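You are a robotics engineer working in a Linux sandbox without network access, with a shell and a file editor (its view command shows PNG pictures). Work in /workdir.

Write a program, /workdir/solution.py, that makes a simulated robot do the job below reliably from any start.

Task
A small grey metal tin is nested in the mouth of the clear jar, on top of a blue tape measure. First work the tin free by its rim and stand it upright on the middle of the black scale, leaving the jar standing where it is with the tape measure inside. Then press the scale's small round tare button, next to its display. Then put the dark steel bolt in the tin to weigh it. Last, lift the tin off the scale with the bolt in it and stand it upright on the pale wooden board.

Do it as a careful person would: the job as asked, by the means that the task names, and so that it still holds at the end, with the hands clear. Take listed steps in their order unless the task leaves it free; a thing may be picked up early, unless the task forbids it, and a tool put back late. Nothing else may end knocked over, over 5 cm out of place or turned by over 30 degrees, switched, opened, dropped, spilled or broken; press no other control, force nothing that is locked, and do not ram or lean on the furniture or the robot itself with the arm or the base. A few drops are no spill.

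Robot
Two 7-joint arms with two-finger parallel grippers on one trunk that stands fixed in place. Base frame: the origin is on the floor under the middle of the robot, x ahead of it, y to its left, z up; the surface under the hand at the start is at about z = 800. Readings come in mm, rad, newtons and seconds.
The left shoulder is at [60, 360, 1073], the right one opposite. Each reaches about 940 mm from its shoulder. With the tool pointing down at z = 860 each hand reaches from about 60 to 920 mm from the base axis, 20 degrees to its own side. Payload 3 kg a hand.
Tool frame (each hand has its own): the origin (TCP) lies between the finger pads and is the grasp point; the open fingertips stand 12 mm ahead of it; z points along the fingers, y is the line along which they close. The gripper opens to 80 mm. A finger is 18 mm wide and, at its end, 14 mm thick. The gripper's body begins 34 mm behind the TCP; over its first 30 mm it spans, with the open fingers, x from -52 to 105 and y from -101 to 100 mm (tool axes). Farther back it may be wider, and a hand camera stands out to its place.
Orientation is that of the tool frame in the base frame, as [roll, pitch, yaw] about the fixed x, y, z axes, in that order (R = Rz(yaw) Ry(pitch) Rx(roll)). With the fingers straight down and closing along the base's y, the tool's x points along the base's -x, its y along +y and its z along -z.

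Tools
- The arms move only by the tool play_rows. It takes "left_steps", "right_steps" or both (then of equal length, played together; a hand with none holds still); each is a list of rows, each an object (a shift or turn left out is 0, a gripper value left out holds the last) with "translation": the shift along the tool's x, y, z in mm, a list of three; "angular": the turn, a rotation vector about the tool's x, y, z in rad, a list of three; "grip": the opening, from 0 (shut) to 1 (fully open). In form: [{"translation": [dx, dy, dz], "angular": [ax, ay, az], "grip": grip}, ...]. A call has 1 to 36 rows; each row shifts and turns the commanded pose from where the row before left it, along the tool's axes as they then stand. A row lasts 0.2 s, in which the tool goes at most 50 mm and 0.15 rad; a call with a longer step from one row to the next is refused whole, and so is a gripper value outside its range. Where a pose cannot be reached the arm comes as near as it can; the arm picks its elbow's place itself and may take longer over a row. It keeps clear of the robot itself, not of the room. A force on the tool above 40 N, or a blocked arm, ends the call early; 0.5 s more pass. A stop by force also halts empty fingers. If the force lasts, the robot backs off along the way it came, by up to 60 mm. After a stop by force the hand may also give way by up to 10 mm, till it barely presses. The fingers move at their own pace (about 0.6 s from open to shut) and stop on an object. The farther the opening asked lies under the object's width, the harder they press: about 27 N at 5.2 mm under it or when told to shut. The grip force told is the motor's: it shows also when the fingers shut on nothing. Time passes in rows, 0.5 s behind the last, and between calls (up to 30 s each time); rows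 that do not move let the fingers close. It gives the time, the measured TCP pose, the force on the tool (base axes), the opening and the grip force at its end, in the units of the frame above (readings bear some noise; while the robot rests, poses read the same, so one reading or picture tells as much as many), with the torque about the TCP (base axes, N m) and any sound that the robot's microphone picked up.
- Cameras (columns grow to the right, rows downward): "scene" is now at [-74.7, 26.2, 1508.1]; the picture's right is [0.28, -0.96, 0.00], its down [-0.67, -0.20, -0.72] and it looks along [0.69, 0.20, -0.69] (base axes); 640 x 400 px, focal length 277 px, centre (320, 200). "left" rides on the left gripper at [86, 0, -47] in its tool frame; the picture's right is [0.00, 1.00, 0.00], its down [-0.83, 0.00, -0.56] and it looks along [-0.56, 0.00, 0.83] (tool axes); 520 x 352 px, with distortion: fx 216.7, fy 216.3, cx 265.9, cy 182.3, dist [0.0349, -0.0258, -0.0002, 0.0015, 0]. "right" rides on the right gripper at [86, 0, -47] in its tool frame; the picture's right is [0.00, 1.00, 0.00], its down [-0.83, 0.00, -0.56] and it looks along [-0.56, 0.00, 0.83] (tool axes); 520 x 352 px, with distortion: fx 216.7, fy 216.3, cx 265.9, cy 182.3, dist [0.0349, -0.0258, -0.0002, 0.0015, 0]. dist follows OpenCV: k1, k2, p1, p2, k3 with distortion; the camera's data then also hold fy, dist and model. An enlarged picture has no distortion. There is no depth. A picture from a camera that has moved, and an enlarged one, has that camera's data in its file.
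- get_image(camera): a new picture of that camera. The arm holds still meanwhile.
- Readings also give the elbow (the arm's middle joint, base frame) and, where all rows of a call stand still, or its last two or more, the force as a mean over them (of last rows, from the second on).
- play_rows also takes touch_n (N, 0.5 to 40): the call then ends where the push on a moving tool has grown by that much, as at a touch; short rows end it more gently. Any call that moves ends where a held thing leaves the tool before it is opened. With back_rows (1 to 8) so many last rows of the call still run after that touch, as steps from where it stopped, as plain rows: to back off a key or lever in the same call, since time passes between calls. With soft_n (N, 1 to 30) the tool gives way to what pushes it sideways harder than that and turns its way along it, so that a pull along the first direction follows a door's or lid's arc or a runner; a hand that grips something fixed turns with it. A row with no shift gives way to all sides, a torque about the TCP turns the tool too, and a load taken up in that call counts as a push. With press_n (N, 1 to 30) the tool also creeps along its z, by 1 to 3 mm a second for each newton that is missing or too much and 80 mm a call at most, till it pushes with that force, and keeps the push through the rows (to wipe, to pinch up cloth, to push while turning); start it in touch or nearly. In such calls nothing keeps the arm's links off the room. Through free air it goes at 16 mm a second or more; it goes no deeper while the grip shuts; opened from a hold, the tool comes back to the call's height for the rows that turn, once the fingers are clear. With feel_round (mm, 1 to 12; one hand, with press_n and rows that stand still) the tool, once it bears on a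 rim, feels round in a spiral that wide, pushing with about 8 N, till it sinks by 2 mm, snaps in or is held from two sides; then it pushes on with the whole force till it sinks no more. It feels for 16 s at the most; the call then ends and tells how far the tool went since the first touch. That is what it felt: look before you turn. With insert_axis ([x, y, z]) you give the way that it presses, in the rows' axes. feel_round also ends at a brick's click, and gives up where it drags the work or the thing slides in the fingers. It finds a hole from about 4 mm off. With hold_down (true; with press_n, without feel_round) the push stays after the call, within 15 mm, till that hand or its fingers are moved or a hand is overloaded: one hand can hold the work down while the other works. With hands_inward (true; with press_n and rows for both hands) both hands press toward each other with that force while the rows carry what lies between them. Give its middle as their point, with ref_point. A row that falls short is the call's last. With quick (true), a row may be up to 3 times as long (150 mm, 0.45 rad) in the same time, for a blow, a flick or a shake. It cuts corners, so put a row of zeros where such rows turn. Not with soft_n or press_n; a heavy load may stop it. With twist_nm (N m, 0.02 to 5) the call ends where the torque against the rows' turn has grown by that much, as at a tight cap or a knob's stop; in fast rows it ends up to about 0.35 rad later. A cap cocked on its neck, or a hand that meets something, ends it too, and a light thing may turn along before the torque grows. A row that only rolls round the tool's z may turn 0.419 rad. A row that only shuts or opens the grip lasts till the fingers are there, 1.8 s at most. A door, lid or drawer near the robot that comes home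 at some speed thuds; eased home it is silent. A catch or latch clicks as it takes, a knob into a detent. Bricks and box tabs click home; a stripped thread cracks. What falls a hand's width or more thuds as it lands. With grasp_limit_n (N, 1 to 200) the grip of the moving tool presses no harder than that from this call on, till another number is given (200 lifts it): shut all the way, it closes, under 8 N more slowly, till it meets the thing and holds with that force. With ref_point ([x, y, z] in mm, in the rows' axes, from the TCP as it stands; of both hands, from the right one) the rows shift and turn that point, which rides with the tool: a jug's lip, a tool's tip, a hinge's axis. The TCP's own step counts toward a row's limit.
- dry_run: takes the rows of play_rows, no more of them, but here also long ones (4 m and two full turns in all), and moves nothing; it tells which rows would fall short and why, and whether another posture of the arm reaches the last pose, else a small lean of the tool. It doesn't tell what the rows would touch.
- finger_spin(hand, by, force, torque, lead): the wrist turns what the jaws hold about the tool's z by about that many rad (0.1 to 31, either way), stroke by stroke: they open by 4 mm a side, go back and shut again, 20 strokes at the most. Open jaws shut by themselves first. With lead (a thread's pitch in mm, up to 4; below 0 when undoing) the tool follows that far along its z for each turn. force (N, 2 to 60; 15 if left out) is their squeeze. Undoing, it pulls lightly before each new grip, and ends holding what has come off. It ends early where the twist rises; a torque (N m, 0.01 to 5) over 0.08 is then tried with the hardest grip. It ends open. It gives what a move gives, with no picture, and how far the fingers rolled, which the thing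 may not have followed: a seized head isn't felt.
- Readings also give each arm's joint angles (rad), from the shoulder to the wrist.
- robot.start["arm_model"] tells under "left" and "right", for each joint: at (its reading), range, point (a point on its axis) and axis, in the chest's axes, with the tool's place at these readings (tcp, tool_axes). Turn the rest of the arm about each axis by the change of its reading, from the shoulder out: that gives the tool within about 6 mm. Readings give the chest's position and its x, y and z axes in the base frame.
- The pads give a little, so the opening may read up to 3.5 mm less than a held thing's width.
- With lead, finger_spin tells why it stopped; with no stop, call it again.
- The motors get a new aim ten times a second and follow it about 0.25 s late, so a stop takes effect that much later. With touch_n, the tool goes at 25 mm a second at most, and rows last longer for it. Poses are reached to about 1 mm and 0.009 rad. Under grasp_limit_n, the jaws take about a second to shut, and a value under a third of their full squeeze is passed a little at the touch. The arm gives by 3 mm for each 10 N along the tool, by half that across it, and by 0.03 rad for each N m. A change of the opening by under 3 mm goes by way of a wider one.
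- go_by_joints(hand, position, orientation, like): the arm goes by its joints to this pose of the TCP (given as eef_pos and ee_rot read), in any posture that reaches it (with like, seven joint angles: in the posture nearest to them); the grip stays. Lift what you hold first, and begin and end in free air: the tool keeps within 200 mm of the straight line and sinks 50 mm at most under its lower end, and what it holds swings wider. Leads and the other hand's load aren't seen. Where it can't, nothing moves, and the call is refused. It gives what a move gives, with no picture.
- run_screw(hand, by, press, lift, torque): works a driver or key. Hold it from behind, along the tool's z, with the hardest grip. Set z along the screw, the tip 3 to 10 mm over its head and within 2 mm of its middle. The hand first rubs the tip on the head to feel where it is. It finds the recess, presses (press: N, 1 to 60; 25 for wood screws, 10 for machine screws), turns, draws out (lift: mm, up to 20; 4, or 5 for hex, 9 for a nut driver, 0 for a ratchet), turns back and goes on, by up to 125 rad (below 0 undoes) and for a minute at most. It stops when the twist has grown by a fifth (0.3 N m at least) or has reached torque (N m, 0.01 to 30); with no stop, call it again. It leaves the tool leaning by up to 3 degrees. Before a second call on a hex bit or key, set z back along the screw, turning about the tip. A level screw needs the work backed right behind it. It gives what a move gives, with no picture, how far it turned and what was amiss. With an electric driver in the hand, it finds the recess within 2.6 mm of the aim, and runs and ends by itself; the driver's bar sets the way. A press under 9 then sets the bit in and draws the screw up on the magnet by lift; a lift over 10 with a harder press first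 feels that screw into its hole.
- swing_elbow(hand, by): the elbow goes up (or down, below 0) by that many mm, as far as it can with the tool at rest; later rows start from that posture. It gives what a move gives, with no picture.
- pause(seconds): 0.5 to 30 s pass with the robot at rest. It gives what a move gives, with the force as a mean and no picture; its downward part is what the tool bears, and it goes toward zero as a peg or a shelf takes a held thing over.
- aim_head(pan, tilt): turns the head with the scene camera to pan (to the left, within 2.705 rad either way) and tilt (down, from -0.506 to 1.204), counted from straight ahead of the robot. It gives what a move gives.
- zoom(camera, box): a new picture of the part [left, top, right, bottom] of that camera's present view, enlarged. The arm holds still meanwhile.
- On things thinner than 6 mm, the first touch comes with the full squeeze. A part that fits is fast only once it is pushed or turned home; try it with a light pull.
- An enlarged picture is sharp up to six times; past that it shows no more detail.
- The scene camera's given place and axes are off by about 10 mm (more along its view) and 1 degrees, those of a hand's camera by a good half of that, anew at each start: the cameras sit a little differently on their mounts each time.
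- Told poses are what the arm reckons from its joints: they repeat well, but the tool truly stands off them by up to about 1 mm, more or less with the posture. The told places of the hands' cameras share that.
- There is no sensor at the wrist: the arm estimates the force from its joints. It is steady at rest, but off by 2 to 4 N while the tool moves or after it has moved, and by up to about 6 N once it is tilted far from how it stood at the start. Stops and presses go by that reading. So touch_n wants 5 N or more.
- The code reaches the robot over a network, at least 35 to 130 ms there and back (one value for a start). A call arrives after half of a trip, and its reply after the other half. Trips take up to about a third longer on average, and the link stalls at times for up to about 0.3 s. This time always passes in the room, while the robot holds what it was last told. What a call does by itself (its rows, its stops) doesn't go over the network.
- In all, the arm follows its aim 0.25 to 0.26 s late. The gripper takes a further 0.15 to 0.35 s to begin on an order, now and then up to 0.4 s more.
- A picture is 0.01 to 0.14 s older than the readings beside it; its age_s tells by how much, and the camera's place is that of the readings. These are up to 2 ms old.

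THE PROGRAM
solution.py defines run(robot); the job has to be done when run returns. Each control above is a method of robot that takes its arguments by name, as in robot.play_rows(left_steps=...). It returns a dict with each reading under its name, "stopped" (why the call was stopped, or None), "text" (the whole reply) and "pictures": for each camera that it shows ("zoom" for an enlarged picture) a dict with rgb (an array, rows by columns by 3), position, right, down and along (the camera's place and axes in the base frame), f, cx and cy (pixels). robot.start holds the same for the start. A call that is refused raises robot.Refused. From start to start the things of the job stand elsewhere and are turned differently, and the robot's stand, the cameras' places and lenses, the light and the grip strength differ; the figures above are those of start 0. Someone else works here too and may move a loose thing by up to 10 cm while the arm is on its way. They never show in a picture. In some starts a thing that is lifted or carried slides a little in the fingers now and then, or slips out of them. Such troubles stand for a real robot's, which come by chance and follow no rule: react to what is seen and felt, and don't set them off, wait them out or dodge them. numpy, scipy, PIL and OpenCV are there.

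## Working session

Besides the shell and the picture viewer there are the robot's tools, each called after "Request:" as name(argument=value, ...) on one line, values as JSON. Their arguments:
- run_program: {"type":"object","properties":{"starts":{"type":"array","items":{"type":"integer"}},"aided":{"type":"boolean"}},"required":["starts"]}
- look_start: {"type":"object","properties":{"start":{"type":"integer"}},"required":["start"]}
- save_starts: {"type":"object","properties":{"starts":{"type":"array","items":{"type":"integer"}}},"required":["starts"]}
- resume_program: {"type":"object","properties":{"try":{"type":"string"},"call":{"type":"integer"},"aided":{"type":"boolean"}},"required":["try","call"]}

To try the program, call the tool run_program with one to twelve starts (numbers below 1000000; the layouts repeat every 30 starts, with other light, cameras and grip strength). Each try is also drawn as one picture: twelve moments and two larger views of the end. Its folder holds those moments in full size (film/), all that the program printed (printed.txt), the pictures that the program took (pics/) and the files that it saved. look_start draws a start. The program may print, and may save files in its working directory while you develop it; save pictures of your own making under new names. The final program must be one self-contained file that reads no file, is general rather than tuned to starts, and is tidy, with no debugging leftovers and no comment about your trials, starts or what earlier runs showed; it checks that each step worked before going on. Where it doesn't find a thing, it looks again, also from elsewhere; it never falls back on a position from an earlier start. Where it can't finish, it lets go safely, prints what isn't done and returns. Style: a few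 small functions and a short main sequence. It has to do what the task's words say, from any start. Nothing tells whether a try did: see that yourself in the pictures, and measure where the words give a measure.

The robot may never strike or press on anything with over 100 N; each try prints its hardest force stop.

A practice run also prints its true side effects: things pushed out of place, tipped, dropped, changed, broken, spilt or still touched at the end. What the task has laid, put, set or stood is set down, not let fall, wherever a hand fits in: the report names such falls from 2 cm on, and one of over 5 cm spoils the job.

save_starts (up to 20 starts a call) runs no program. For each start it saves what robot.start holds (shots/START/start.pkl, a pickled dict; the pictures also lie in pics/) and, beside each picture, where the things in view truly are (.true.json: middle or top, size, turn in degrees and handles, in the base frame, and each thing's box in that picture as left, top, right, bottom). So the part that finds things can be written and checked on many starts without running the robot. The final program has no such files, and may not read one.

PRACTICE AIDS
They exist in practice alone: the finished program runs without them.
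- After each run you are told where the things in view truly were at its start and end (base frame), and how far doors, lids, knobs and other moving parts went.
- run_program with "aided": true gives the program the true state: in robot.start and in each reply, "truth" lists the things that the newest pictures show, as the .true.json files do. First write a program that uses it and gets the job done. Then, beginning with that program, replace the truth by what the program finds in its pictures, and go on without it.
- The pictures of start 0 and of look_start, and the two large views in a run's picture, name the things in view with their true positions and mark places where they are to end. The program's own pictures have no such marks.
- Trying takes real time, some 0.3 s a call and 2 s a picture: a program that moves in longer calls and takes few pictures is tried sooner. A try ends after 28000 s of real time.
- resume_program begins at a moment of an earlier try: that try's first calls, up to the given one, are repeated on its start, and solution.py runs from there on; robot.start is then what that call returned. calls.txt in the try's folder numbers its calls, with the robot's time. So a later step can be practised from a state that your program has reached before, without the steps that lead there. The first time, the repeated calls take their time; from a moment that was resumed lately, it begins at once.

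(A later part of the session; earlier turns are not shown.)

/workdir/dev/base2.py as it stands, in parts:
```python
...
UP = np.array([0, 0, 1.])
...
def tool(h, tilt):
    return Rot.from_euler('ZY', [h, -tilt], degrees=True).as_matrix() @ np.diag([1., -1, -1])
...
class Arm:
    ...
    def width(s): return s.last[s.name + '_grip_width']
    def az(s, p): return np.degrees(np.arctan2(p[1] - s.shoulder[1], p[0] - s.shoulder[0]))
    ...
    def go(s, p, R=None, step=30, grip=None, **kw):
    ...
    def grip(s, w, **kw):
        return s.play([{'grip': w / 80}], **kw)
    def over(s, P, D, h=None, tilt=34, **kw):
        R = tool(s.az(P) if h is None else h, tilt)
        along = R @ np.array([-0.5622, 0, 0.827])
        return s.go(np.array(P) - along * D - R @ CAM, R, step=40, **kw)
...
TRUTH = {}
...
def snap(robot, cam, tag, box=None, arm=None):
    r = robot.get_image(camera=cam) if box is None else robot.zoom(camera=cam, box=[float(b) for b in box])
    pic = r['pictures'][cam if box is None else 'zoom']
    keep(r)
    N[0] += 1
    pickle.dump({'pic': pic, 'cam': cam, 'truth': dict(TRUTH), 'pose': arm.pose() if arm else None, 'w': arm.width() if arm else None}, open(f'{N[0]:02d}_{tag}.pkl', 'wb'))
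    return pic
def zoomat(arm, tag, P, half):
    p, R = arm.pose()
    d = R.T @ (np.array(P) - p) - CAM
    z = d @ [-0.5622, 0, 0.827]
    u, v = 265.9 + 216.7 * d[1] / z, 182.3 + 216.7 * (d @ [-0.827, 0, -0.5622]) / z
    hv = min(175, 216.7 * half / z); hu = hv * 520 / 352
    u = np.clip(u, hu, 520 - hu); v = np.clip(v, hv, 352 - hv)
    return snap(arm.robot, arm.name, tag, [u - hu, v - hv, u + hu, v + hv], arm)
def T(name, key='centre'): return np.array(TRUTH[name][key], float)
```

```bash
cd /workdir; cut -c1-260 runs/005_start0/printed.txt | sed 's/; the commanded.*//' | head -118
```

```text
t=3.3 right pos=[450.0, -400.0, 1130.5] F=[-0.2, 0.8, 0.6] w=80.1 gf=0.1 q=[0.01, -0.52, -0.1, 2.44, -0.05, 1.23, -0.06] stop=None []
t=5.1 left pos=[680.5, 129.5, 1084.9] F=[2.8, -0.7, 0.0] w=80.1 gf=0.2 q=[0.22, 0.47, 0.15, 1.35, -0.01, 1.48, 0.37] stop=None []
t=8.8 left pos=[760.0, 159.5, 1096.4] F=[0.3, -1.3, 0.3] w=80.1 gf=0.0 q=[0.25, 0.75, 0.23, 0.91, -0.48, 1.64, -1.14] stop=None []
t=12.9 left pos=[718.6, 143.6, 1112.5] F=[1.8, 0.2, -0.1] w=80.1 gf=0.1 q=[-0.26, 0.21, 0.59, 1.95, -0.25, 0.43, -2.97] stop=None []
t=15.1 left pos=[827.2, 131.0, 1056.7] F=[2.5, -0.8, 0.2] w=80.1 gf=0.0 q=[0.09, 0.86, 0.42, 0.89, -0.39, 1.29, -2.68] stop=None []
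t=18.8 left pos=[450.5, 400.4, 1128.5] F=[1.7, -0.3, 0.1] w=80.1 gf=0.1 q=[-0.37, -0.64, 0.22, 2.55, 0.18, 1.05, -3.36] stop=None []
t=21.4 right pos=[650.7, -100.0, 1084.6] F=[0.2, 0.2, 0.3] w=80.1 gf=0.0 q=[0.26, 0.42, 0.18, 1.44, -0.0, 1.46, 0.42] stop=None []
t=25.1 right pos=[730.1, -128.8, 1094.6] F=[-1.2, 0.5, -0.6] w=80.1 gf=0.0 q=[0.26, 0.66, 0.27, 1.07, -0.47, 1.6, -1.06] stop=None []
t=29.3 right pos=[689.1, -115.8, 1113.6] F=[-0.6, 0.1, -0.2] w=80.1 gf=0.0 q=[-0.21, 0.14, 0.59, 2.03, -0.18, 0.4, -3.02] stop=None []
t=31.4 right pos=[796.9, -98.7, 1057.5] F=[-1.3, 0.0, 0.7] w=80.1 gf=0.1 q=[0.09, 0.75, 0.42, 1.09, -0.37, 1.2, -2.66] stop=None []
t=33.4 right pos=[766.5, -139.1, 1043.6] F=[-0.5, 1.0, 0.6] w=40.0 gf=0.0 q=[-0.15, 0.44, 0.48, 1.82, -0.46, 0.36, -2.83] stop=None []
t=34.9 right pos=[802.2, -128.2, 1035.3] F=[-1.7, -0.4, 0.3] w=40.0 gf=0.0 q=[-0.02, 0.75, 0.5, 1.18, -0.38, 1.12, -2.98] stop=None []
{'name': 'small tin', 'centre': [809.0, -126.0, 906.0], 'size': [74.0, 74.0, 70.0], 'yaw': -90.0, 'tilt': 7, 'foot_top_z': [865.0, 946.0]}
t=36.3 right pos=[818.2, -156.2, 975.0] F=[-1.0, -0.3, -0.5] w=40.0 gf=0.0 q=[-0.12, 0.69, 0.45, 1.56, -0.48, 0.49, -2.91] stop=None []
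t=38.5 right pos=[818.5, -156.3, 941.5] F=[-1.2, 0.2, 0.8] w=40.0 gf=0.0 q=[-0.1, 0.74, 0.42, 1.56, -0.51, 0.44, -2.88] stop=None []
t=39.9 right pos=[818.6, -156.3, 941.3] F=[-1.1, 0.2, 0.6] w=4.6 gf=27.2 q=[-0.1, 0.74, 0.42, 1.56, -0.51, 0.44, -2.88] stop=None []
t=42.2 right pos=[817.7, -156.0, 1011.2] F=[0.2, 0.0, -1.0] w=4.4 gf=27.1 q=[-0.15, 0.65, 0.5, 1.54, -0.45, 0.56, -2.94] stop=None []
{'name': 'small tin', 'centre': [808.0, -124.0, 978.0], 'size': [74.0, 74.0, 70.0], 'yaw': -90.0, 'tilt': 2, 'foot_top_z': [941.0, 1014.0]}
t=45.5 right pos=[692.6, 131.8, 1011.5] F=[-0.9, -0.1, -0.4] w=4.4 gf=27.7 q=[0.2, 0.73, 0.59, 1.44, -0.57, 0.62, -2.88] stop=None []
{'name': 'small tin', 'centre': [671.0, 159.0, 978.0], 'size': [74.0, 74.0, 70.0], 'yaw': -68.0, 'tilt': 1, 'foot_top_z': [942.0, 1014.0]}
t=47.9 right pos=[691.2, 134.1, 900.3] F=[-0.9, -0.6, -1.1] w=4.4 gf=27.5 q=[0.26, 0.88, 0.49, 1.46, -0.67, 0.45, -2.81] stop=None []
t=50.6 right pos=[691.8, 132.5, 885.4] F=[-0.5, 0.0, 0.4] w=4.4 gf=27.0 q=[0.26, 0.91, 0.48, 1.45, -0.68, 0.43, -2.8] stop=stopped in row 10 (right hand): the force on the tool changed by as much as was asked
   ERR [ 0.4 -0.1  4.4] [0.1 0.  0.2]
t=51.6 right pos=[691.8, 132.3, 885.3] F=[-0.7, -0.2, 0.0] w=24.4 gf=0.0 q=[0.26, 0.91, 0.48, 1.45, -0.68, 0.43, -2.8] stop=None []
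t=53.0 right pos=[691.3, 132.5, 934.9] F=[-0.9, 0.0, -0.6] w=24.4 gf=0.0 q=[0.23, 0.83, 0.54, 1.47, -0.65, 0.5, -2.83] stop=None []
SET {'name': 'small tin', 'centre': [670.0, 160.0, 853.0], 'size': [74.0, 74.0, 70.0], 'yaw': -67.0, 'tilt': 0, 'foot_top_z': [818.0, 888.0]} [668. 160. 818.]
t=54.3 right pos=[691.2, 132.9, 1014.6] F=[-1.1, 0.5, -0.2] w=24.4 gf=0.1 q=[0.19, 0.73, 0.61, 1.44, -0.58, 0.63, -2.88] stop=None []
t=59.3 right pos=[449.1, -398.6, 1129.5] F=[-1.1, 0.0, 0.5] w=24.4 gf=0.0 q=[-2.13, 1.37, 2.17, 2.61, -0.88, 1.2, -3.29] stop=None []
t=62.6 left pos=[605.1, 160.2, 1021.5] F=[1.6, 1.1, 0.8] w=0.0 gf=20.2 q=[-0.9, 0.03, 1.21, 2.37, -0.81, 0.27, -2.1] stop=None []
t=64.4 left pos=[565.6, 105.3, 894.1] F=[-0.1, 1.5, 1.4] w=0.0 gf=19.6 q=[-0.51, 0.45, 0.95, 2.28, -1.34, 0.51, -1.64] stop=None []
t=65.5 left pos=[566.1, 104.9, 843.0] F=[2.2, 1.3, 2.2] w=0.0 gf=20.0 q=[-0.4, 0.57, 0.83, 2.23, -1.54, 0.51, -1.49] stop=None []
t=68.1 left pos=[566.5, 105.4, 833.9] F=[2.8, 1.8, 3.5] w=0.0 gf=19.7 q=[-0.39, 0.6, 0.81, 2.22, -1.57, 0.51, -1.46] stop=stopped in row 10 (left hand): the force on the tool changed by as much as was asked
   ERR [0.6 0.4 7.3] [-0.1  0.1  0.1]
t=69.4 left pos=[565.9, 104.6, 893.4] F=[1.7, 0.0, 1.6] w=0.0 gf=19.5 q=[-0.48, 0.44, 0.92, 2.28, -1.32, 0.5, -1.64] stop=None []
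t=71.1 left pos=[566.3, 106.3, 994.8] F=[3.1, -0.1, 1.1] w=0.0 gf=19.6 q=[-0.87, 0.16, 1.33, 2.34, -0.78, 0.48, -2.06] stop=None []
t=73.1 left pos=[814.3, 90.7, 1019.8] F=[0.0, 1.2, 0.1] w=49.5 gf=0.0 q=[-0.37, 0.87, 0.96, 1.48, -1.08, 0.65, -2.58] stop=None []
   ERR [-0.3 -2.   0.9] [ 0.2  0.1 -0.4]
  cand 1 103 left hand would fall short: row 3, 4 (row 3: the arm is stretched; short by 8.0 mm and 0.07 rad; no clear posture reaches the last pose from here)
  cand 38 -40 every row is in reach
t=75.3 left pos=[857.0, 77.5, 917.4] F=[1.7, -1.0, -1.7] w=55.7 gf=0.0 q=[-0.33, 1.36, 1.17, 1.1, -0.9, 0.75, -3.66] stop=None []
t=79.9 left pos=[855.2, 79.5, 825.2] F=[1.3, 0.4, -0.5] w=55.7 gf=0.1 q=[-0.33, 1.62, 1.31, 1.02, -1.18, 0.77, -3.65] stop=None []
t=82.5 left pos=[855.5, 78.7, 815.3] F=[1.7, -0.1, 1.2] w=55.7 gf=0.0 q=[-0.33, 1.72, 1.44, 0.99, -1.34, 0.82, -3.64] stop=stopped in row 10 (left hand): the force on the tool changed by as much as was asked
   ERR [-0.3  0.3  6.6] [-0.1  0.   0.3]
table at [-0.3  0.3  1.6]
t=83.3 left pos=[855.5, 78.5, 817.6] F=[0.9, 0.0, -0.1] w=55.7 gf=0.0 q=[-0.33, 1.71, 1.44, 0.99, -1.33, 0.83, -3.65] stop=None []
t=85.0 left pos=[855.6, 78.0, 817.3] F=[1.7, 0.7, 1.4] w=6.6 gf=26.6 q=[-0.33, 1.71, 1.44, 0.98, -1.33, 0.83, -3.65] stop=None []
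MOVED bolt [856.0, 78.0, 806.0] [854.0, 81.0, 806.0] 173.0 -149.0
{'name': 'bolt', 'centre': [854.0, 81.0, 806.0], 'size': [16.0, 50.0, 14.0], 'yaw': -149.0, 'tilt': 4, 'foot_top_z': [797.0, 814.0]}
t=86.3 left pos=[855.6, 78.0, 817.3] F=[1.8, 0.6, 1.2] w=29.7 gf=0.0 q=[-0.33, 1.71, 1.44, 0.98, -1.33, 0.83, -3.65] stop=None []
t=87.7 left pos=[855.9, 78.5, 923.5] F=[1.5, -0.4, -0.5] w=29.7 gf=0.1 q=[-0.37, 1.47, 1.35, 1.09, -1.12, 0.86, -3.6] stop=None []
t=89.8 left pos=[812.7, 96.6, 1019.2] F=[0.6, 0.8, -0.7] w=49.5 gf=0.1 q=[-0.5, 1.03, 1.2, 1.48, -1.33, 0.78, -2.49] stop=None []
  cand 0 -40 every row is in reach
t=91.8 left pos=[853.3, 81.1, 916.6] F=[0.1, 2.0, -1.2] w=29.7 gf=0.0 q=[-0.38, 1.47, 1.34, 1.11, -1.12, 0.84, -3.58] stop=None []
t=96.2 left pos=[848.9, 89.9, 824.8] F=[-0.1, -0.7, 0.9] w=29.7 gf=0.1 q=[-0.37, 1.57, 1.25, 1.09, -1.14, 0.72, -3.62] stop=None []
t=98.8 left pos=[849.0, 89.8, 815.6] F=[1.1, 1.2, 1.9] w=29.7 gf=0.1 q=[-0.36, 1.58, 1.24, 1.09, -1.14, 0.7, -3.63] stop=stopped in row 10 (left hand): the force on the tool changed by as much as was asked
   ERR [ 0.4 -0.2  6.9] [ 0.2 -0.3  0.2]
table at [ 0.4 -0.2  1.9]
t=99.7 left pos=[849.3, 89.7, 817.6] F=[1.2, 1.3, 0.7] w=29.7 gf=0.1 q=[-0.37, 1.59, 1.25, 1.09, -1.13, 0.71, -3.65] stop=None []
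t=101.2 left pos=[849.3, 89.7, 817.7] F=[1.2, 1.5, 0.2] w=6.6 gf=26.7 q=[-0.37, 1.59, 1.25, 1.08, -1.13, 0.72, -3.65] stop=None []
{'name': 'bolt', 'centre': [854.0, 81.0, 806.0], 'size': [16.0, 50.0, 14.0], 'yaw': -150.0, 'tilt': 4, 'foot_top_z': [797.0, 814.0]}
t=103.4 left pos=[847.6, 89.5, 953.2] F=[0.6, 0.2, -1.6] w=6.6 gf=27.4 q=[-0.43, 1.39, 1.34, 1.18, -1.07, 0.86, -3.57] stop=None []
MOVED bolt [854.0, 81.0, 806.0] [852.0, 81.0, 941.0] -150.0 -150.0
{'name': 'bolt', 'centre': [852.0, 81.0, 941.0], 'size': [16.0, 50.0, 14.0], 'yaw': -150.0, 'tilt': 3, 'foot_top_z': [933.0, 950.0]}
t=107.9 left pos=[669.4, 159.0, 977.3] F=[3.6, -0.7, -0.8] w=6.6 gf=27.3 q=[-0.62, 0.72, 1.18, 1.81, -0.93, 1.17, -1.34] stop=None []
MOVED bolt [852.0, 81.0, 941.0] [672.0, 162.0, 962.0] -150.0 -39.0
t=109.6 left pos=[665.1, 154.1, 944.4] F=[1.9, -1.2, -0.5] w=6.6 gf=26.4 q=[-0.71, 1.01, 1.25, 1.68, -0.61, 1.23, -1.59] stop=None []
t=112.6 left pos=[665.4, 154.5, 884.0] F=[0.3, -0.7, 1.4] w=6.6 gf=27.1 q=[-0.68, 1.09, 1.18, 1.69, -0.68, 1.15, -1.6] stop=None []
t=114.8 left pos=[665.6, 154.6, 869.5] F=[0.3, -1.3, 0.5] w=6.6 gf=26.8 q=[-0.67, 1.1, 1.16, 1.69, -0.69, 1.13, -1.59] stop=None []
MOVED bolt [672.0, 162.0, 962.0] [663.0, 151.0, 855.0] -39.0 -38.0
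before release {'name': 'bolt', 'centre': [663.0, 151.0, 855.0], 'size': [16.0, 50.0, 14.0], 'yaw': -38.0, 'tilt': 54, 'foot_top_z': [830.0, 879.0]}
t=116.6 left pos=[665.4, 154.6, 869.5] F=[0.4, -0.5, 0.5] w=11.7 gf=0.1 q=[-0.67, 1.1, 1.16, 1.7, -0.69, 1.12, -1.59] stop=None []
t=119.3 left pos=[665.3, 154.4, 939.6] F=[2.3, -2.3, 1.8] w=12.5 gf=0.1 q=[-0.71, 1.03, 1.25, 1.68, -0.62, 1.23, -1.59] stop=None []
t=123.3 left pos=[628.2, 173.3, 991.6] F=[2.4, 0.3, -0.7] w=49.5 gf=0.0 q=[-1.12, 0.78, 1.46, 2.26, -1.52, 0.6, -2.15] stop=None []
MOVED bolt [663.0, 151.0, 855.0] [662.0, 144.0, 845.0] -38.0 -29.0
after release {'name': 'bolt', 'centre': [662.0, 144.0, 845.0], 'size': [16.0, 50.0, 14.0], 'yaw': -29.0, 'tilt': 48, 'foot_top_z': [822.0, 868.0]} {'name': 'small tin', 'centre': [669.0, 157.0, 853.0], 'size': [74.0, 74.0, 70.0], 'yaw': -67.0, 'tilt': 0, 'foo
t=125.7 left pos=[448.7, 399.2, 1130.4] F=[2.8, 2.4, 1.3] w=49.5 gf=0.0 q=[-2.24, 1.36, 2.21, 2.73, -1.06, 1.05, -2.84] stop=None []
t=128.1 right pos=[568.6, -100.8, 1049.5] F=[-0.5, -0.6, 0.3] w=24.4 gf=0.2 q=[-1.23, 0.52, 1.69, 2.35, -1.17, 0.47, -2.32] stop=None []
t=130.4 right pos=[634.6, 130.0, 991.1] F=[-0.8, -0.3, 0.5] w=40.5 gf=0.2 q=[-0.18, 0.87, 1.07, 1.69, -1.29, 0.62, -2.4] stop=None []
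t=132.0 right pos=[664.3, 152.0, 982.9] F=[-0.6, -0.2, -0.3] w=40.5 gf=0.1 q=[0.13, 1.08, 1.06, 1.1, -0.95, 1.24, -2.79] stop=None []
{'name': 'small tin', 'centre': [669.0, 157.0, 853.0], 'size': [74.0, 74.0, 70.0], 'yaw': -67.0, 'tilt': 0, 'foot_top_z': [818.0, 888.0]}
t=133.3 right pos=[692.6, 130.0, 919.1] F=[-1.1, -0.4, -0.9] w=40.5 gf=0.1 q=[-0.02, 1.08, 0.98, 1.38, -1.15, 0.77, -2.64] stop=None []
t=136.2 right pos=[691.8, 128.9, 885.3] F=[0.4, -0.9, 0.3] w=40.5 gf=0.0 q=[-0.02, 1.14, 0.96, 1.38, -1.21, 0.73, -2.62] stop=None []
t=137.6 right pos=[691.8, 128.8, 885.4] F=[0.5, -0.9, 0.1] w=4.4 gf=27.1 q=[-0.02, 1.14, 0.96, 1.38, -1.21, 0.73, -2.62] stop=None []
MOVED bolt [662.0, 144.0, 845.0] [667.0, 152.0, 828.0] -29.0 -42.0
t=139.0 right pos=[692.2, 128.8, 910.2] F=[-0.7, -0.4, -0.6] w=4.4 gf=27.2 q=[-0.03, 1.1, 0.98, 1.38, -1.18, 0.77, -2.63] stop=None []
MOVED bolt [667.0, 152.0, 828.0] [667.0, 152.0, 852.0] -42.0 -42.0
{'name': 'small tin', 'centre': [671.0, 156.0, 878.0], 'size': [74.0, 74.0, 70.0], 'yaw': -68.0, 'tilt': 1, 'foot_top_z': [842.0, 913.0]}
t=141.9 right pos=[624.5, -113.3, 910.6] F=[-1.1, 0.4, -0.8] w=3.7 gf=27.6 q=[-0.68, 0.67, 1.05, 2.15, -1.26, 0.45, -2.35] stop=None []
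MOVED bolt [667.0, 152.0, 852.0] [600.0, -69.0, 845.0] -42.0 -43.0
{'name': 'small tin', 'centre': [612.0, -80.0, 870.0], 'size': [74.0, 74.0, 70.0], 'yaw': -82.0, 'tilt': 3, 'foot_top_z': [833.0, 907.0]}
t=142.8 right pos=[625.1, -112.4, 897.0] F=[-1.1, -0.6, -1.0] w=3.7 gf=27.6 q=[-0.65, 0.69, 1.02, 2.14, -1.29, 0.44, -2.33] stop=None []
t=144.6 right pos=[624.7, -112.3, 891.4] F=[-0.3, 0.1, 0.9] w=3.7 gf=27.3 q=[-0.63, 0.69, 0.99, 2.14, -1.32, 0.43, -2.3] stop=stopped in row 6 (right hand): the force on the tool changed by as much as was asked
   ERR [ 0.4  0.8 13.4] [-0.  -0.1 -0.2]
t=145.8 right pos=[624.8, -112.5, 891.5] F=[-0.1, -0.1, 1.0] w=23.8 gf=0.0 q=[-0.63, 0.69, 0.99, 2.14, -1.32, 0.43, -2.3] stop=None []
t=147.2 right pos=[624.3, -113.2, 941.2] F=[-2.3, -0.8, 0.0] w=23.8 gf=0.0 q=[-0.74, 0.62, 1.14, 2.17, -1.16, 0.48, -2.43] stop=None []
MOVED bolt [600.0, -69.0, 845.0] [600.0, -69.0, 825.0] -43.0 -44.0
SET {'name': 'small tin', 'centre': [612.0, -79.0, 850.0], 'size': [74.0, 74.0, 70.0], 'yaw': -83.0, 'tilt': 0, 'foot_top_z': [815.0, 885.0]} [608. -81. 815.]
t=148.7 right pos=[625.0, -112.4, 1021.6] F=[-1.0, 0.8, -0.9] w=23.8 gf=0.1 q=[-0.94, 0.56, 1.4, 2.16, -0.94, 0.6, -2.58] stop=None []
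t=150.9 right pos=[450.2, -399.7, 1130.7] F=[0.3, 0.5, -0.7] w=23.8 gf=0.0 q=[-2.21, 1.24, 2.24, 2.63, -0.87, 1.14, -3.07] stop=None []
```

View /workdir/runs/005_start0/film.png

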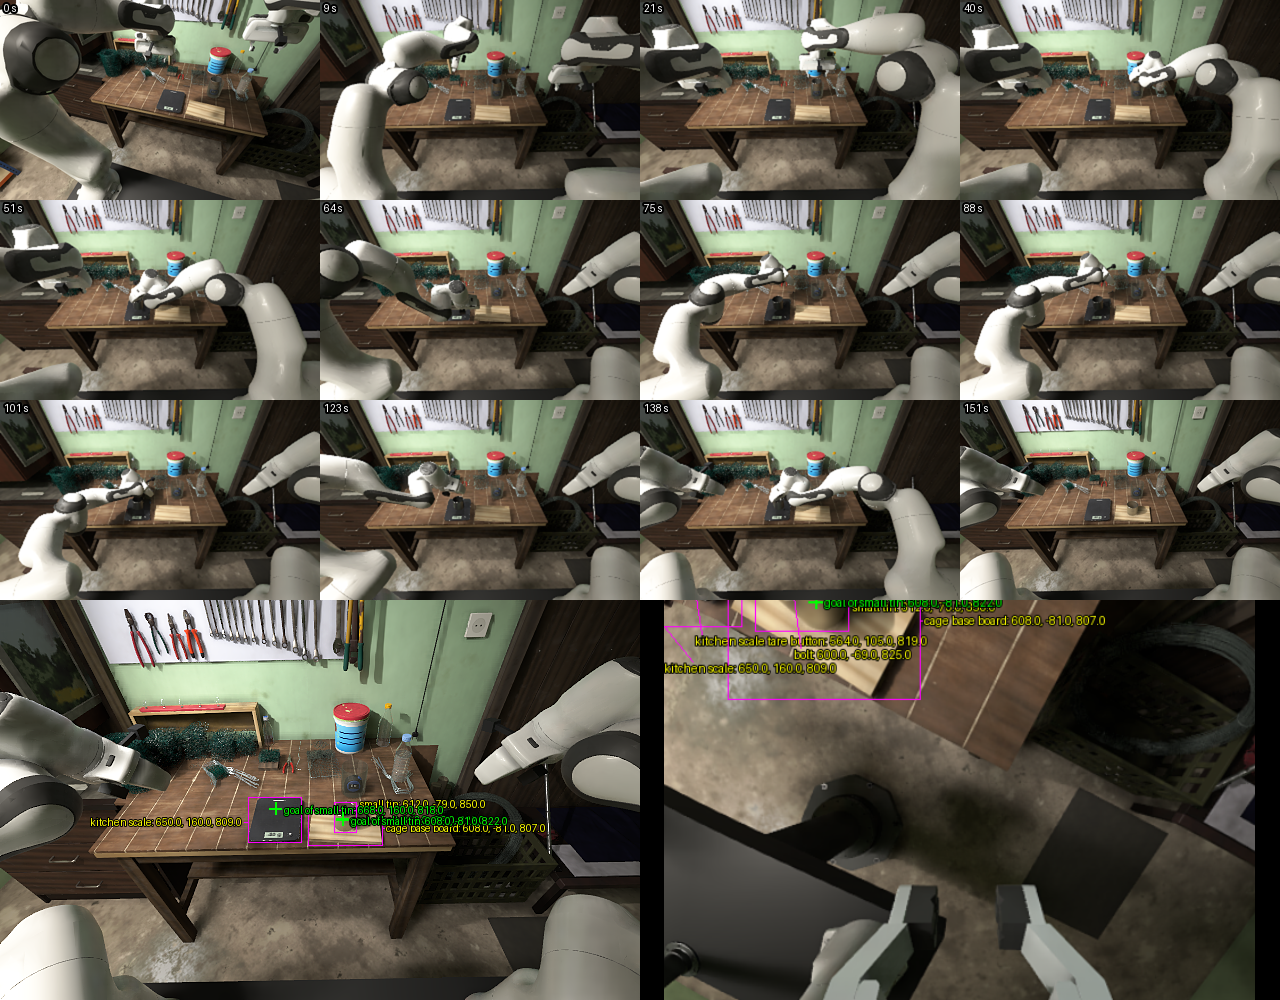

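```bash
cd /workdir; sed -n 74,92p runs/005_start0/calls.txt | cut -c1-150; cat > dev/dump.py <<'E'
import sys,pickle,cv2,numpy as np
out=sys.argv[1]; cols=int(sys.argv[2]); fs=sys.argv[3:]
ims=[]
W=int(1560/cols); H=int(W*353/520)
for f in fs:
    d=pickle.load(open(f,'rb')); i=np.ascontiguousarray(d['pic']['rgb'][:,:,::-1])
    i=cv2.resize(i,(W,int(W*i.shape[0]/i.shape[1])),interpolation=cv2.INTER_AREA)
    c=np.zeros((H,W,3),np.uint8); h=min(H,i.shape[0]); c[:h]=i[:h]
    cv2.putText(c,'/'.join(f.split('/')[-2:])[4:-4],(3,14),0,0.45,(0,255,255),1); ims.append(c)
while len(ims)%cols: ims.append(np.zeros_like(ims[0]))
cv2.imwrite(out,np.vstack([np.hstack(ims[i:i+cols]) for i in range(0,len(ims),cols)]))
E
python3 dev/dump.py viz/m.png 5 $(ls runs/005_start0/*.pkl | tail -n +4)
```

```text
74 99.7 s play_rows
75 101.2 s play_rows
76 101.4 s zoom
77 103.4 s play_rows
78 103.5 s zoom
79 107.9 s play_rows
80 108.0 s zoom
81 109.6 s play_rows
82 112.6 s play_rows
83 114.8 s play_rows
84 115.0 s get_image
85 116.6 s play_rows
86 119.3 s play_rows
87 123.3 s play_rows
88 123.4 s zoom
89 125.7 s play_rows
90 128.1 s play_rows
91 128.2 s zoom
92 130.4 s play_rows
```

View /workdir/viz/m.png

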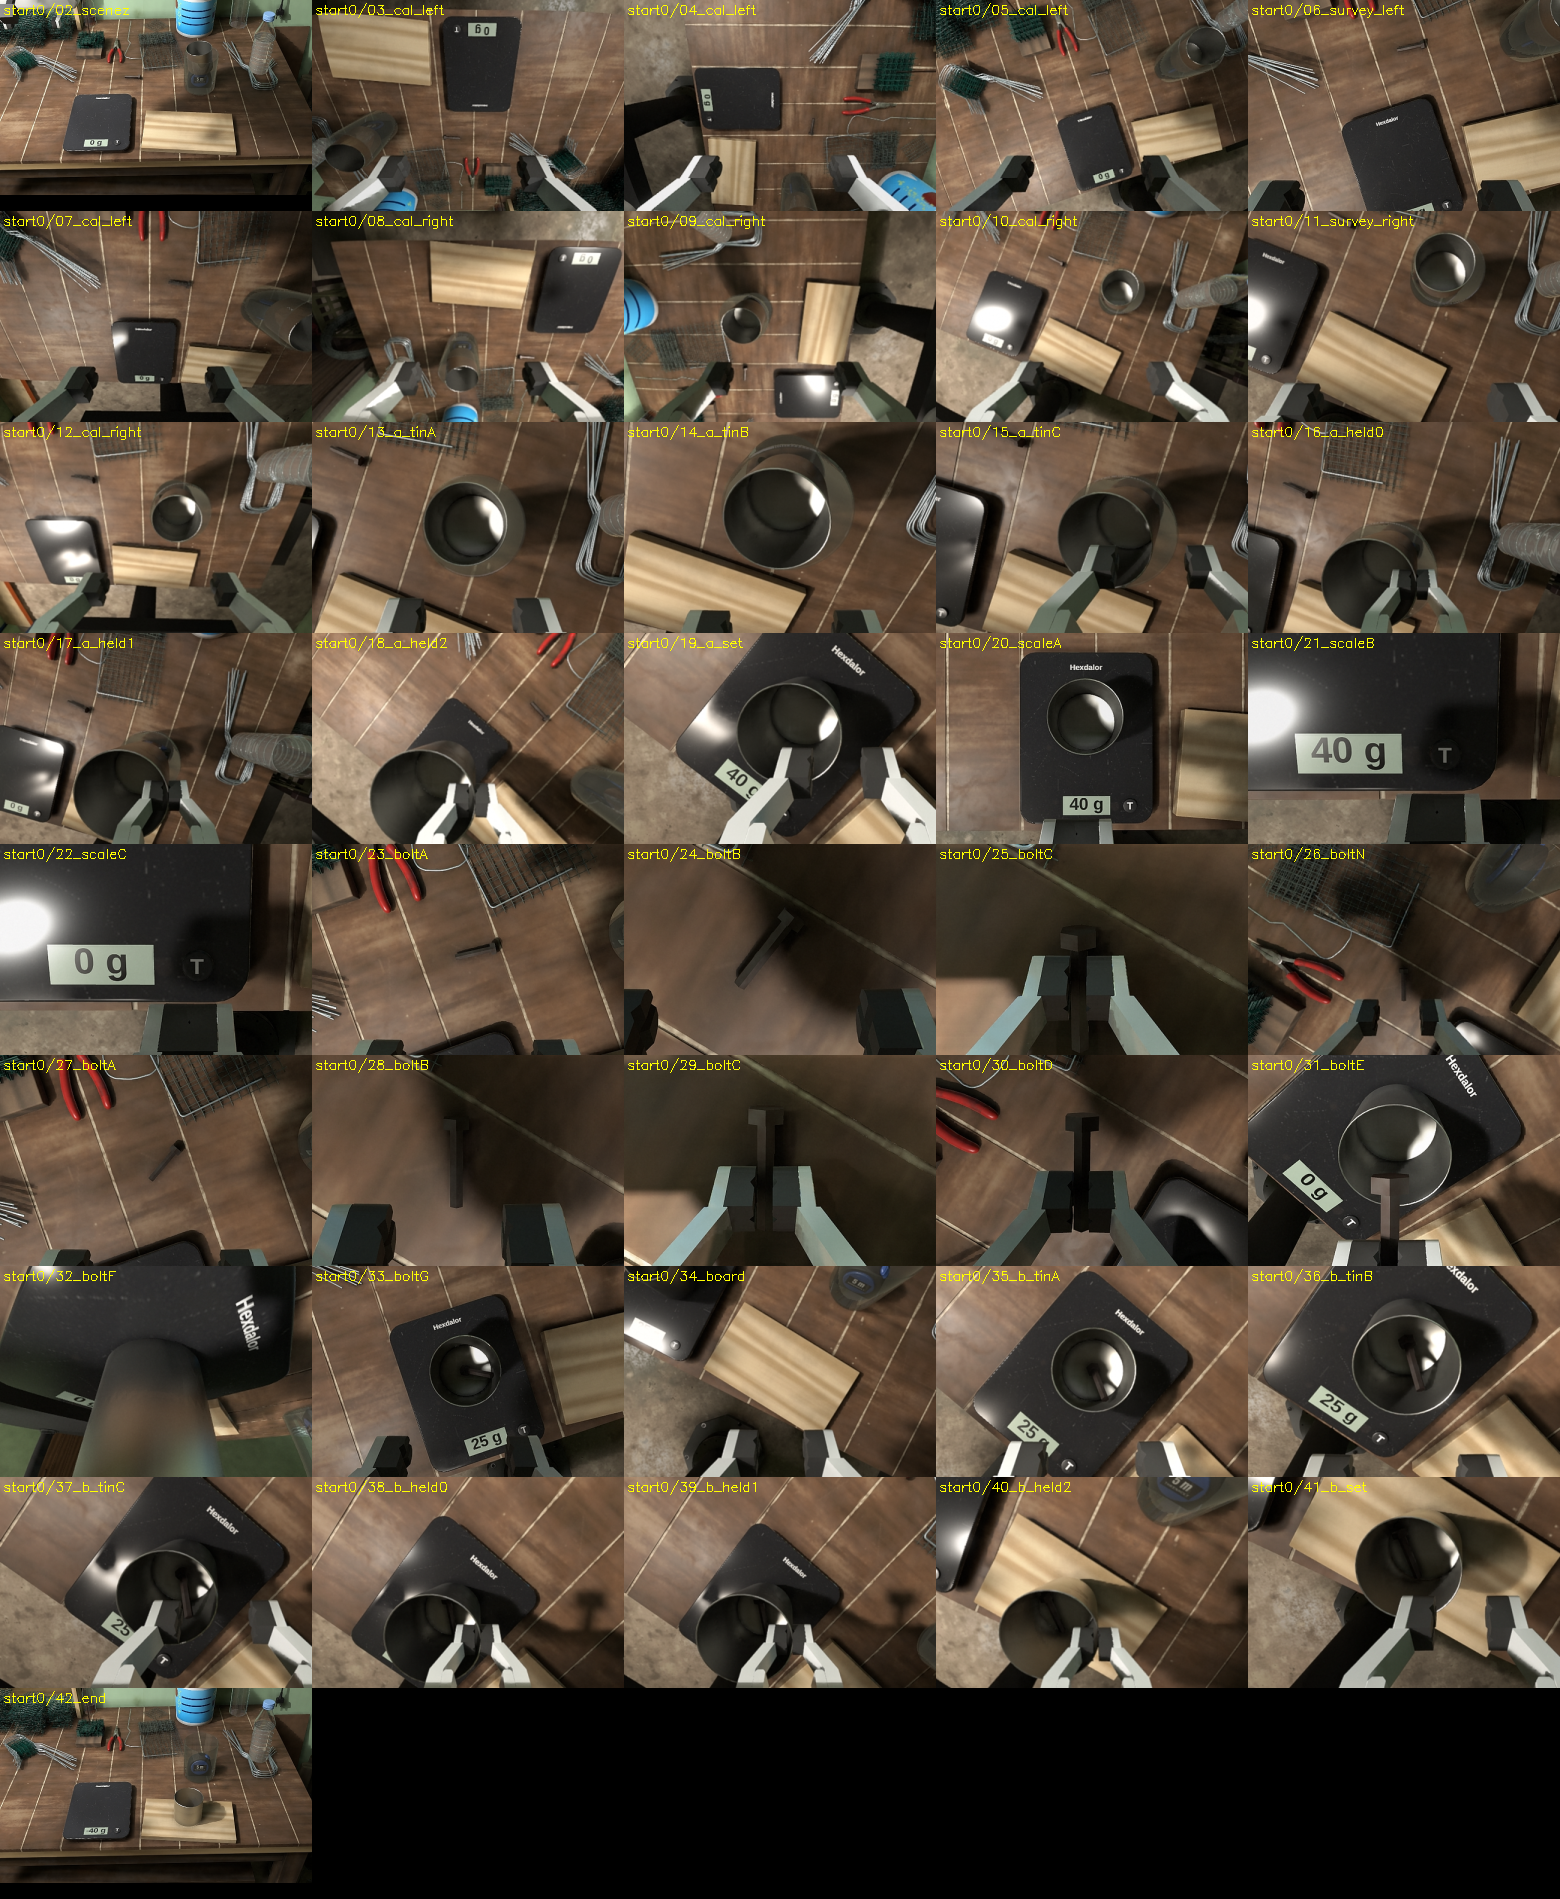

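```bash
cd /workdir; cat > dev/ex4.py <<'E'
def run(robot):
    L = Arm(robot, 'left')
    L.last = robot.pause(seconds=0.5)
    snap(robot, 'left', 'x', arm=L)
    top = T('small tin') + UP * 35
    Ri = tool(L.az(top) + 70, -10)
    p = top + Ri[:, 2] * 20
    L.go(p + UP * 75, Ri)
    L.go(p + UP * 15, Ri, step=10, touch_n=8)
    L.go(p, Ri, step=2, touch_n=5)
    snap(robot, 'left', 'boltF', arm=L); print('before release', TRUTH['bolt'])
    L.grip(L.width() + 6)
    L.go(p + UP * 70, Ri, step=10)
    L.over(top, 190, grip=50)
    zoomat(L, 'boltG', top, 110); print('after release', TRUTH['bolt'], TRUTH['small tin'])
    r = robot.swing_elbow(hand='left', by=300); print(r['text'])
E
cat dev/base2.py dev/ex4.py > solution.py
```

```text
(no output)
```

Request:
resume_program(try="005_start0", call=80, aided=true)

```text
start 0: the program ran to its end; ended at 126 s after 11 calls; force stops 0; side effects: none; picture: runs/006_start0/film.png
truly, at the start (base frame, mm): small tin middle [809.0, -126.0, 906.0], turned -90.0 degrees; kitchen scale pan top [668.0, 160.0, 818.0], turned -90.0 degrees; kitchen scale tare button middle [564.0, 105.0, 819.0], slid to -0.0 (shut 0.0, open 2.0); bolt middle [856.0, 78.0, 806.0], turned 173.0 degrees; cage base board middle [608.0, -81.0, 807.0], turned 85.0 degrees; kitchen scale middle [650.0, 160.0, 809.0], turned -90.0 degrees; bottle cap middle [889.0, -331.0, 995.0], turned -70.0 degrees
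truly, at the end (base frame, mm): small tin middle [670.0, 160.0, 853.0], turned -67.0 degrees; kitchen scale pan top [668.0, 160.0, 818.0], turned -90.0 degrees; kitchen scale tare button middle [564.0, 105.0, 819.0], slid to -0.0 (shut 0.0, open 2.0); bolt middle [667.0, 154.0, 828.0], turned -34.0 degrees; cage base board middle [608.0, -81.0, 807.0], turned 85.0 degrees; kitchen scale middle [650.0, 160.0, 809.0], turned -90.0 degrees; brush jar middle [810.0, -130.0, 860.0], turned -90.0 degrees; tape measure middle [810.0, -130.0, 837.0], turned -90.0 degrees; long-nose pliers middle [1014.0, 134.0, 807.0], turned 2.0 degrees
truly, parts that move: kitchen scale tare button slides from 0 (shut) to 2 (open) mm: -0 at the start, -0 to 1.6 on the way, -0 at the end; long-nose pliers handle turns from 0 (shut) to 30 (open) degrees: 0 at the start, 0 to 0 on the way, 0 at the end
t=110.5 left pos=[667.2, 157.6, 944.6] F=[1.6, -0.8, 0.4] w=6.6 gf=26.8 q=[-0.69, 0.91, 1.22, 1.74, -0.74, 1.16, -1.51] stop=None []
t=113.5 left pos=[668.4, 158.0, 882.4] F=[2.0, -0.4, 1.6] w=6.6 gf=26.4 q=[-0.64, 0.99, 1.13, 1.75, -0.81, 1.09, -1.48] stop=None []
t=115.7 left pos=[667.6, 156.8, 867.4] F=[1.7, 0.4, 0.3] w=6.6 gf=27.4 q=[-0.63, 1.0, 1.11, 1.75, -0.83, 1.07, -1.48] stop=None []
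MOVED bolt [672.0, 162.0, 962.0] [667.0, 156.0, 852.0] -39.0 -39.0
before release {'name': 'bolt', 'centre': [667.0, 156.0, 852.0], 'size': [16.0, 50.0, 14.0], 'yaw': -39.0, 'tilt': 42, 'foot_top_z': [830.0, 874.0]}
t=117.4 left pos=[667.7, 157.1, 867.5] F=[1.7, 0.5, 0.2] w=11.0 gf=0.1 q=[-0.63, 1.0, 1.11, 1.75, -0.83, 1.07, -1.48] stop=None []
t=119.6 left pos=[668.1, 157.5, 938.1] F=[2.6, -2.0, -0.5] w=12.5 gf=0.1 q=[-0.68, 0.92, 1.21, 1.73, -0.75, 1.17, -1.5] stop=None []
t=123.4 left pos=[627.0, 173.0, 991.2] F=[2.2, -0.3, -0.7] w=50.6 gf=0.1 q=[-1.12, 0.73, 1.44, 2.26, -1.5, 0.56, -2.13] stop=None []
MOVED bolt [667.0, 156.0, 852.0] [667.0, 154.0, 828.0] -39.0 -34.0
after release {'name': 'bolt', 'centre': [667.0, 154.0, 828.0], 'size': [16.0, 50.0, 14.0], 'yaw': -34.0, 'tilt': 4, 'foot_top_z': [819.0, 836.0]} {'name': 'small tin', 'centre': [670.0, 160.0, 853.0], 'size': [74.0, 74.0, 70.0], 'yaw': -67.0, 'tilt': 0, 'foot_top_z': [818.0, 888.0]}
t: 125.5
left_eef_pos: [627.4, 172.8, 991.3]
left_ee_rot: [3.136, -0.592, -0.306]
left_ft_force: [1.6, -0.4, 0.2]
left_ft_torque: [-0.03, 0.09, -0.04]
left_grip_width: 50.6
left_gripper_force: 0.0
left_joint angles: [-0.452, 0.162, 0.693, 2.368, -0.609, 0.07, -2.651]
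left_elbow: [186.1, 362.0, 1375.0]
left hand out of reach, approached as far as the arm can: row 1
right_eef_pos: [449.2, -398.0, 1129.3]
right_ee_rot: [-3.138, -0.49, 0.707]
right_ft_force: [-1.0, 0.3, 0.2]
right_ft_torque: [0.09, -0.11, 0.13]
right_grip_width: 24.4
right_gripper_force: 0.0
right_joint angles: [-2.133, 1.375, 2.173, 2.613, -0.881, 1.199, -3.283]
right_elbow: [-43.0, -651.2, 1180.1]
chest position: [0.1, -0.0, 1072.9]
chest axes: [[1.0, 0.0, 0.0], [0.0, 1.0, 0.0001], [0.0, -0.0001, 1.0]]
head pan, tilt: [0.0, 0.723]
```

```bash
cd /workdir; sed -i 's/p = top + Ri\[:, 2\] \* 20/p = top + Ri[:, 2] * 20 + UP * 9/' dev/ex4.py; cat dev/base2.py dev/ex4.py > solution.py
```

```text
(no output)
```

Request:
resume_program(try="005_start0", call=80, aided=true)

```text
start 0: the program ran to its end; ended at 125 s after 11 calls; force stops 0; side effects: none; picture: runs/007_start0/film.png
truly, at the start (base frame, mm): small tin middle [809.0, -126.0, 906.0], turned -90.0 degrees; kitchen scale pan top [668.0, 160.0, 818.0], turned -90.0 degrees; kitchen scale tare button middle [564.0, 105.0, 819.0], slid to -0.0 (shut 0.0, open 2.0); bolt middle [856.0, 78.0, 806.0], turned 173.0 degrees; cage base board middle [608.0, -81.0, 807.0], turned 85.0 degrees; kitchen scale middle [650.0, 160.0, 809.0], turned -90.0 degrees; bottle cap middle [889.0, -331.0, 995.0], turned -70.0 degrees
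truly, at the end (base frame, mm): small tin middle [668.0, 157.0, 853.0], turned -67.0 degrees; kitchen scale pan top [668.0, 160.0, 818.0], turned -90.0 degrees; kitchen scale tare button middle [564.0, 105.0, 819.0], slid to -0.0 (shut 0.0, open 2.0); bolt middle [663.0, 151.0, 828.0], turned -37.0 degrees; cage base board middle [608.0, -81.0, 807.0], turned 85.0 degrees; kitchen scale middle [650.0, 160.0, 809.0], turned -90.0 degrees; brush jar middle [810.0, -130.0, 860.0], turned -90.0 degrees; tape measure middle [810.0, -130.0, 837.0], turned -90.0 degrees; long-nose pliers middle [1014.0, 134.0, 807.0], turned 2.0 degrees; finished mesh flap middle [894.0, 393.0, 812.0], turned 136.0 degrees
truly, parts that move: kitchen scale tare button slides from 0 (shut) to 2 (open) mm: -0 at the start, -0 to -0 on the way, -0 at the end; long-nose pliers handle turns from 0 (shut) to 30 (open) degrees: 0 at the start, 0 to 0 on the way, 0 at the end
t=110.5 left pos=[668.4, 157.4, 952.7] F=[1.6, -0.9, 0.4] w=6.6 gf=27.1 q=[-0.69, 0.9, 1.23, 1.73, -0.73, 1.18, -1.5] stop=None []
t=113.5 left pos=[666.8, 157.9, 891.9] F=[1.9, -0.3, 1.8] w=6.6 gf=27.1 q=[-0.65, 0.97, 1.15, 1.76, -0.8, 1.09, -1.49] stop=None []
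t=115.7 left pos=[667.6, 157.0, 877.2] F=[1.4, 0.4, 0.1] w=6.6 gf=27.0 q=[-0.63, 0.99, 1.12, 1.75, -0.82, 1.08, -1.48] stop=None []
MOVED bolt [672.0, 162.0, 962.0] [667.0, 156.0, 862.0] -39.0 -39.0
before release {'name': 'bolt', 'centre': [667.0, 156.0, 862.0], 'size': [16.0, 50.0, 14.0], 'yaw': -39.0, 'tilt': 42, 'foot_top_z': [840.0, 884.0]}
t=117.2 left pos=[667.6, 156.9, 877.4] F=[1.4, 0.4, 0.2] w=12.5 gf=0.1 q=[-0.63, 0.99, 1.12, 1.75, -0.82, 1.08, -1.48] stop=None []
t=119.2 left pos=[667.7, 157.6, 947.6] F=[3.2, -2.9, 0.8] w=12.5 gf=0.0 q=[-0.68, 0.92, 1.23, 1.73, -0.74, 1.19, -1.5] stop=None []
t=123.0 left pos=[628.2, 173.1, 990.6] F=[1.6, 0.9, -0.3] w=49.5 gf=0.1 q=[-1.12, 0.74, 1.44, 2.26, -1.5, 0.56, -2.14] stop=None []
MOVED bolt [667.0, 156.0, 862.0] [663.0, 151.0, 828.0] -39.0 -37.0
after release {'name': 'bolt', 'centre': [663.0, 151.0, 828.0], 'size': [16.0, 50.0, 14.0], 'yaw': -37.0, 'tilt': 4, 'foot_top_z': [819.0, 836.0]} {'name': 'small tin', 'centre': [668.0, 157.0, 853.0], 'size': [74.0, 74.0, 70.0], 'yaw': -67.0, 'tilt': 0, 'foot_top_z': [818.0, 888.0]}
t: 125.1
left_eef_pos: [628.4, 173.5, 990.9]
left_ee_rot: [3.137, -0.593, -0.312]
left_ft_force: [0.2, -0.7, 0.1]
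left_ft_torque: [0.01, 0.04, -0.03]
left_grip_width: 49.5
left_gripper_force: 0.1
left_joint angles: [-0.506, 0.176, 0.74, 2.363, -0.651, 0.073, -2.63]
left_elbow: [187.9, 366.9, 1374.1]
left hand out of reach, approached as far as the arm can: row 1
right_eef_pos: [449.3, -397.9, 1129.1]
right_ee_rot: [-3.138, -0.489, 0.707]
right_ft_force: [-1.2, 0.5, 0.3]
right_ft_torque: [-0.02, -0.05, 0.12]
right_grip_width: 24.4
right_gripper_force: 0.0
right_joint angles: [-2.133, 1.375, 2.173, 2.613, -0.881, 1.199, -3.283]
right_elbow: [-42.9, -651.1, 1180.0]
chest position: [0.1, -0.0, 1072.9]
chest axes: [[1.0, 0.0, 0.0], [0.0, 1.0, 0.0001], [0.0, -0.0001, 1.0]]
head pan, tilt: [0.0, 0.723]
```

```bash
cd /workdir; sed -i 's/+ UP \* 9$/+ UP * 22/' dev/ex4.py; cat dev/base2.py dev/ex4.py > solution.py
```

```text
(no output)
```

Request:
resume_program(try="005_start0", call=80, aided=true)

```text
start 0: the program ran to its end; ended at 125 s after 11 calls; force stops 0; side effects: none; picture: runs/008_start0/film.png
truly, at the start (base frame, mm): small tin middle [809.0, -126.0, 906.0], turned -90.0 degrees; kitchen scale pan top [668.0, 160.0, 818.0], turned -90.0 degrees; kitchen scale tare button middle [564.0, 105.0, 819.0], slid to -0.0 (shut 0.0, open 2.0); bolt middle [856.0, 78.0, 806.0], turned 173.0 degrees; cage base board middle [608.0, -81.0, 807.0], turned 85.0 degrees; kitchen scale middle [650.0, 160.0, 809.0], turned -90.0 degrees; bottle cap middle [889.0, -331.0, 995.0], turned -70.0 degrees
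truly, at the end (base frame, mm): small tin middle [665.0, 154.0, 853.0], turned -67.0 degrees; kitchen scale pan top [668.0, 160.0, 818.0], turned -90.0 degrees; kitchen scale tare button middle [564.0, 105.0, 819.0], slid to -0.0 (shut 0.0, open 2.0); bolt middle [665.0, 152.0, 828.0], turned -38.0 degrees; cage base board middle [608.0, -81.0, 807.0], turned 85.0 degrees; kitchen scale middle [650.0, 160.0, 809.0], turned -90.0 degrees; brush jar middle [810.0, -130.0, 860.0], turned -90.0 degrees; tape measure middle [810.0, -130.0, 837.0], turned -90.0 degrees; long-nose pliers middle [1014.0, 134.0, 807.0], turned 2.0 degrees; finished mesh flap middle [894.0, 393.0, 812.0], turned 136.0 degrees
truly, parts that move: kitchen scale tare button slides from 0 (shut) to 2 (open) mm: -0 at the start, -0 to -0 on the way, -0 at the end; long-nose pliers handle turns from 0 (shut) to 30 (open) degrees: 0 at the start, 0 to 0 on the way, 0 at the end
t=110.5 left pos=[667.7, 157.6, 965.8] F=[1.6, -0.5, 0.4] w=6.6 gf=27.1 q=[-0.69, 0.89, 1.24, 1.72, -0.71, 1.2, -1.51] stop=None []
t=113.5 left pos=[668.2, 158.0, 904.8] F=[2.0, -0.3, 1.6] w=6.6 gf=27.1 q=[-0.66, 0.96, 1.16, 1.75, -0.78, 1.12, -1.5] stop=None []
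t=115.8 left pos=[667.9, 157.3, 890.4] F=[1.6, 0.4, 0.5] w=6.6 gf=26.6 q=[-0.65, 0.97, 1.14, 1.76, -0.8, 1.09, -1.49] stop=None []
MOVED bolt [672.0, 162.0, 962.0] [667.0, 156.0, 875.0] -39.0 -39.0
before release {'name': 'bolt', 'centre': [667.0, 156.0, 875.0], 'size': [16.0, 50.0, 14.0], 'yaw': -39.0, 'tilt': 41, 'foot_top_z': [853.0, 897.0]}
t=117.4 left pos=[667.9, 157.4, 890.4] F=[1.5, 0.3, 0.5] w=12.5 gf=0.0 q=[-0.65, 0.97, 1.14, 1.76, -0.8, 1.09, -1.49] stop=None []
t=119.4 left pos=[667.7, 157.3, 960.5] F=[2.9, -2.6, 1.0] w=12.5 gf=0.1 q=[-0.69, 0.9, 1.24, 1.72, -0.72, 1.2, -1.51] stop=None []
t=123.2 left pos=[628.0, 172.8, 990.9] F=[2.0, 0.1, -0.7] w=49.5 gf=0.1 q=[-1.11, 0.74, 1.44, 2.26, -1.5, 0.57, -2.14] stop=None []
MOVED bolt [667.0, 156.0, 875.0] [665.0, 152.0, 828.0] -39.0 -38.0
after release {'name': 'bolt', 'centre': [665.0, 152.0, 828.0], 'size': [16.0, 50.0, 14.0], 'yaw': -38.0, 'tilt': 4, 'foot_top_z': [819.0, 836.0]} {'name': 'small tin', 'centre': [665.0, 154.0, 853.0], 'size': [74.0, 74.0, 70.0], 'yaw': -67.0, 'tilt': 0, 'foot_top_z': [818.0, 888.0]}
t: 125.2
left_eef_pos: [628.2, 172.4, 990.6]
left_ee_rot: [-3.139, -0.59, -0.316]
left_ft_force: [0.9, -1.1, -0.1]
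left_ft_torque: [-0.01, 0.09, 0.0]
left_grip_width: 49.5
left_gripper_force: 0.0
left_joint angles: [-0.524, 0.182, 0.757, 2.354, -0.693, 0.086, -2.594]
left_elbow: [189.0, 369.0, 1373.0]
left hand out of reach, approached as far as the arm can: row 1
right_eef_pos: [449.3, -398.0, 1129.1]
right_ee_rot: [-3.138, -0.489, 0.707]
right_ft_force: [-1.0, -0.1, -0.1]
right_ft_torque: [0.07, -0.09, 0.08]
right_grip_width: 24.4
right_gripper_force: 0.3
right_joint angles: [-2.133, 1.375, 2.173, 2.613, -0.881, 1.199, -3.283]
right_elbow: [-42.9, -651.1, 1180.0]
chest position: [0.1, -0.0, 1072.9]
chest axes: [[1.0, 0.0, 0.0], [0.0, 1.0, 0.0001], [0.0, -0.0001, 1.0]]
head pan, tilt: [0.0, 0.723]
```

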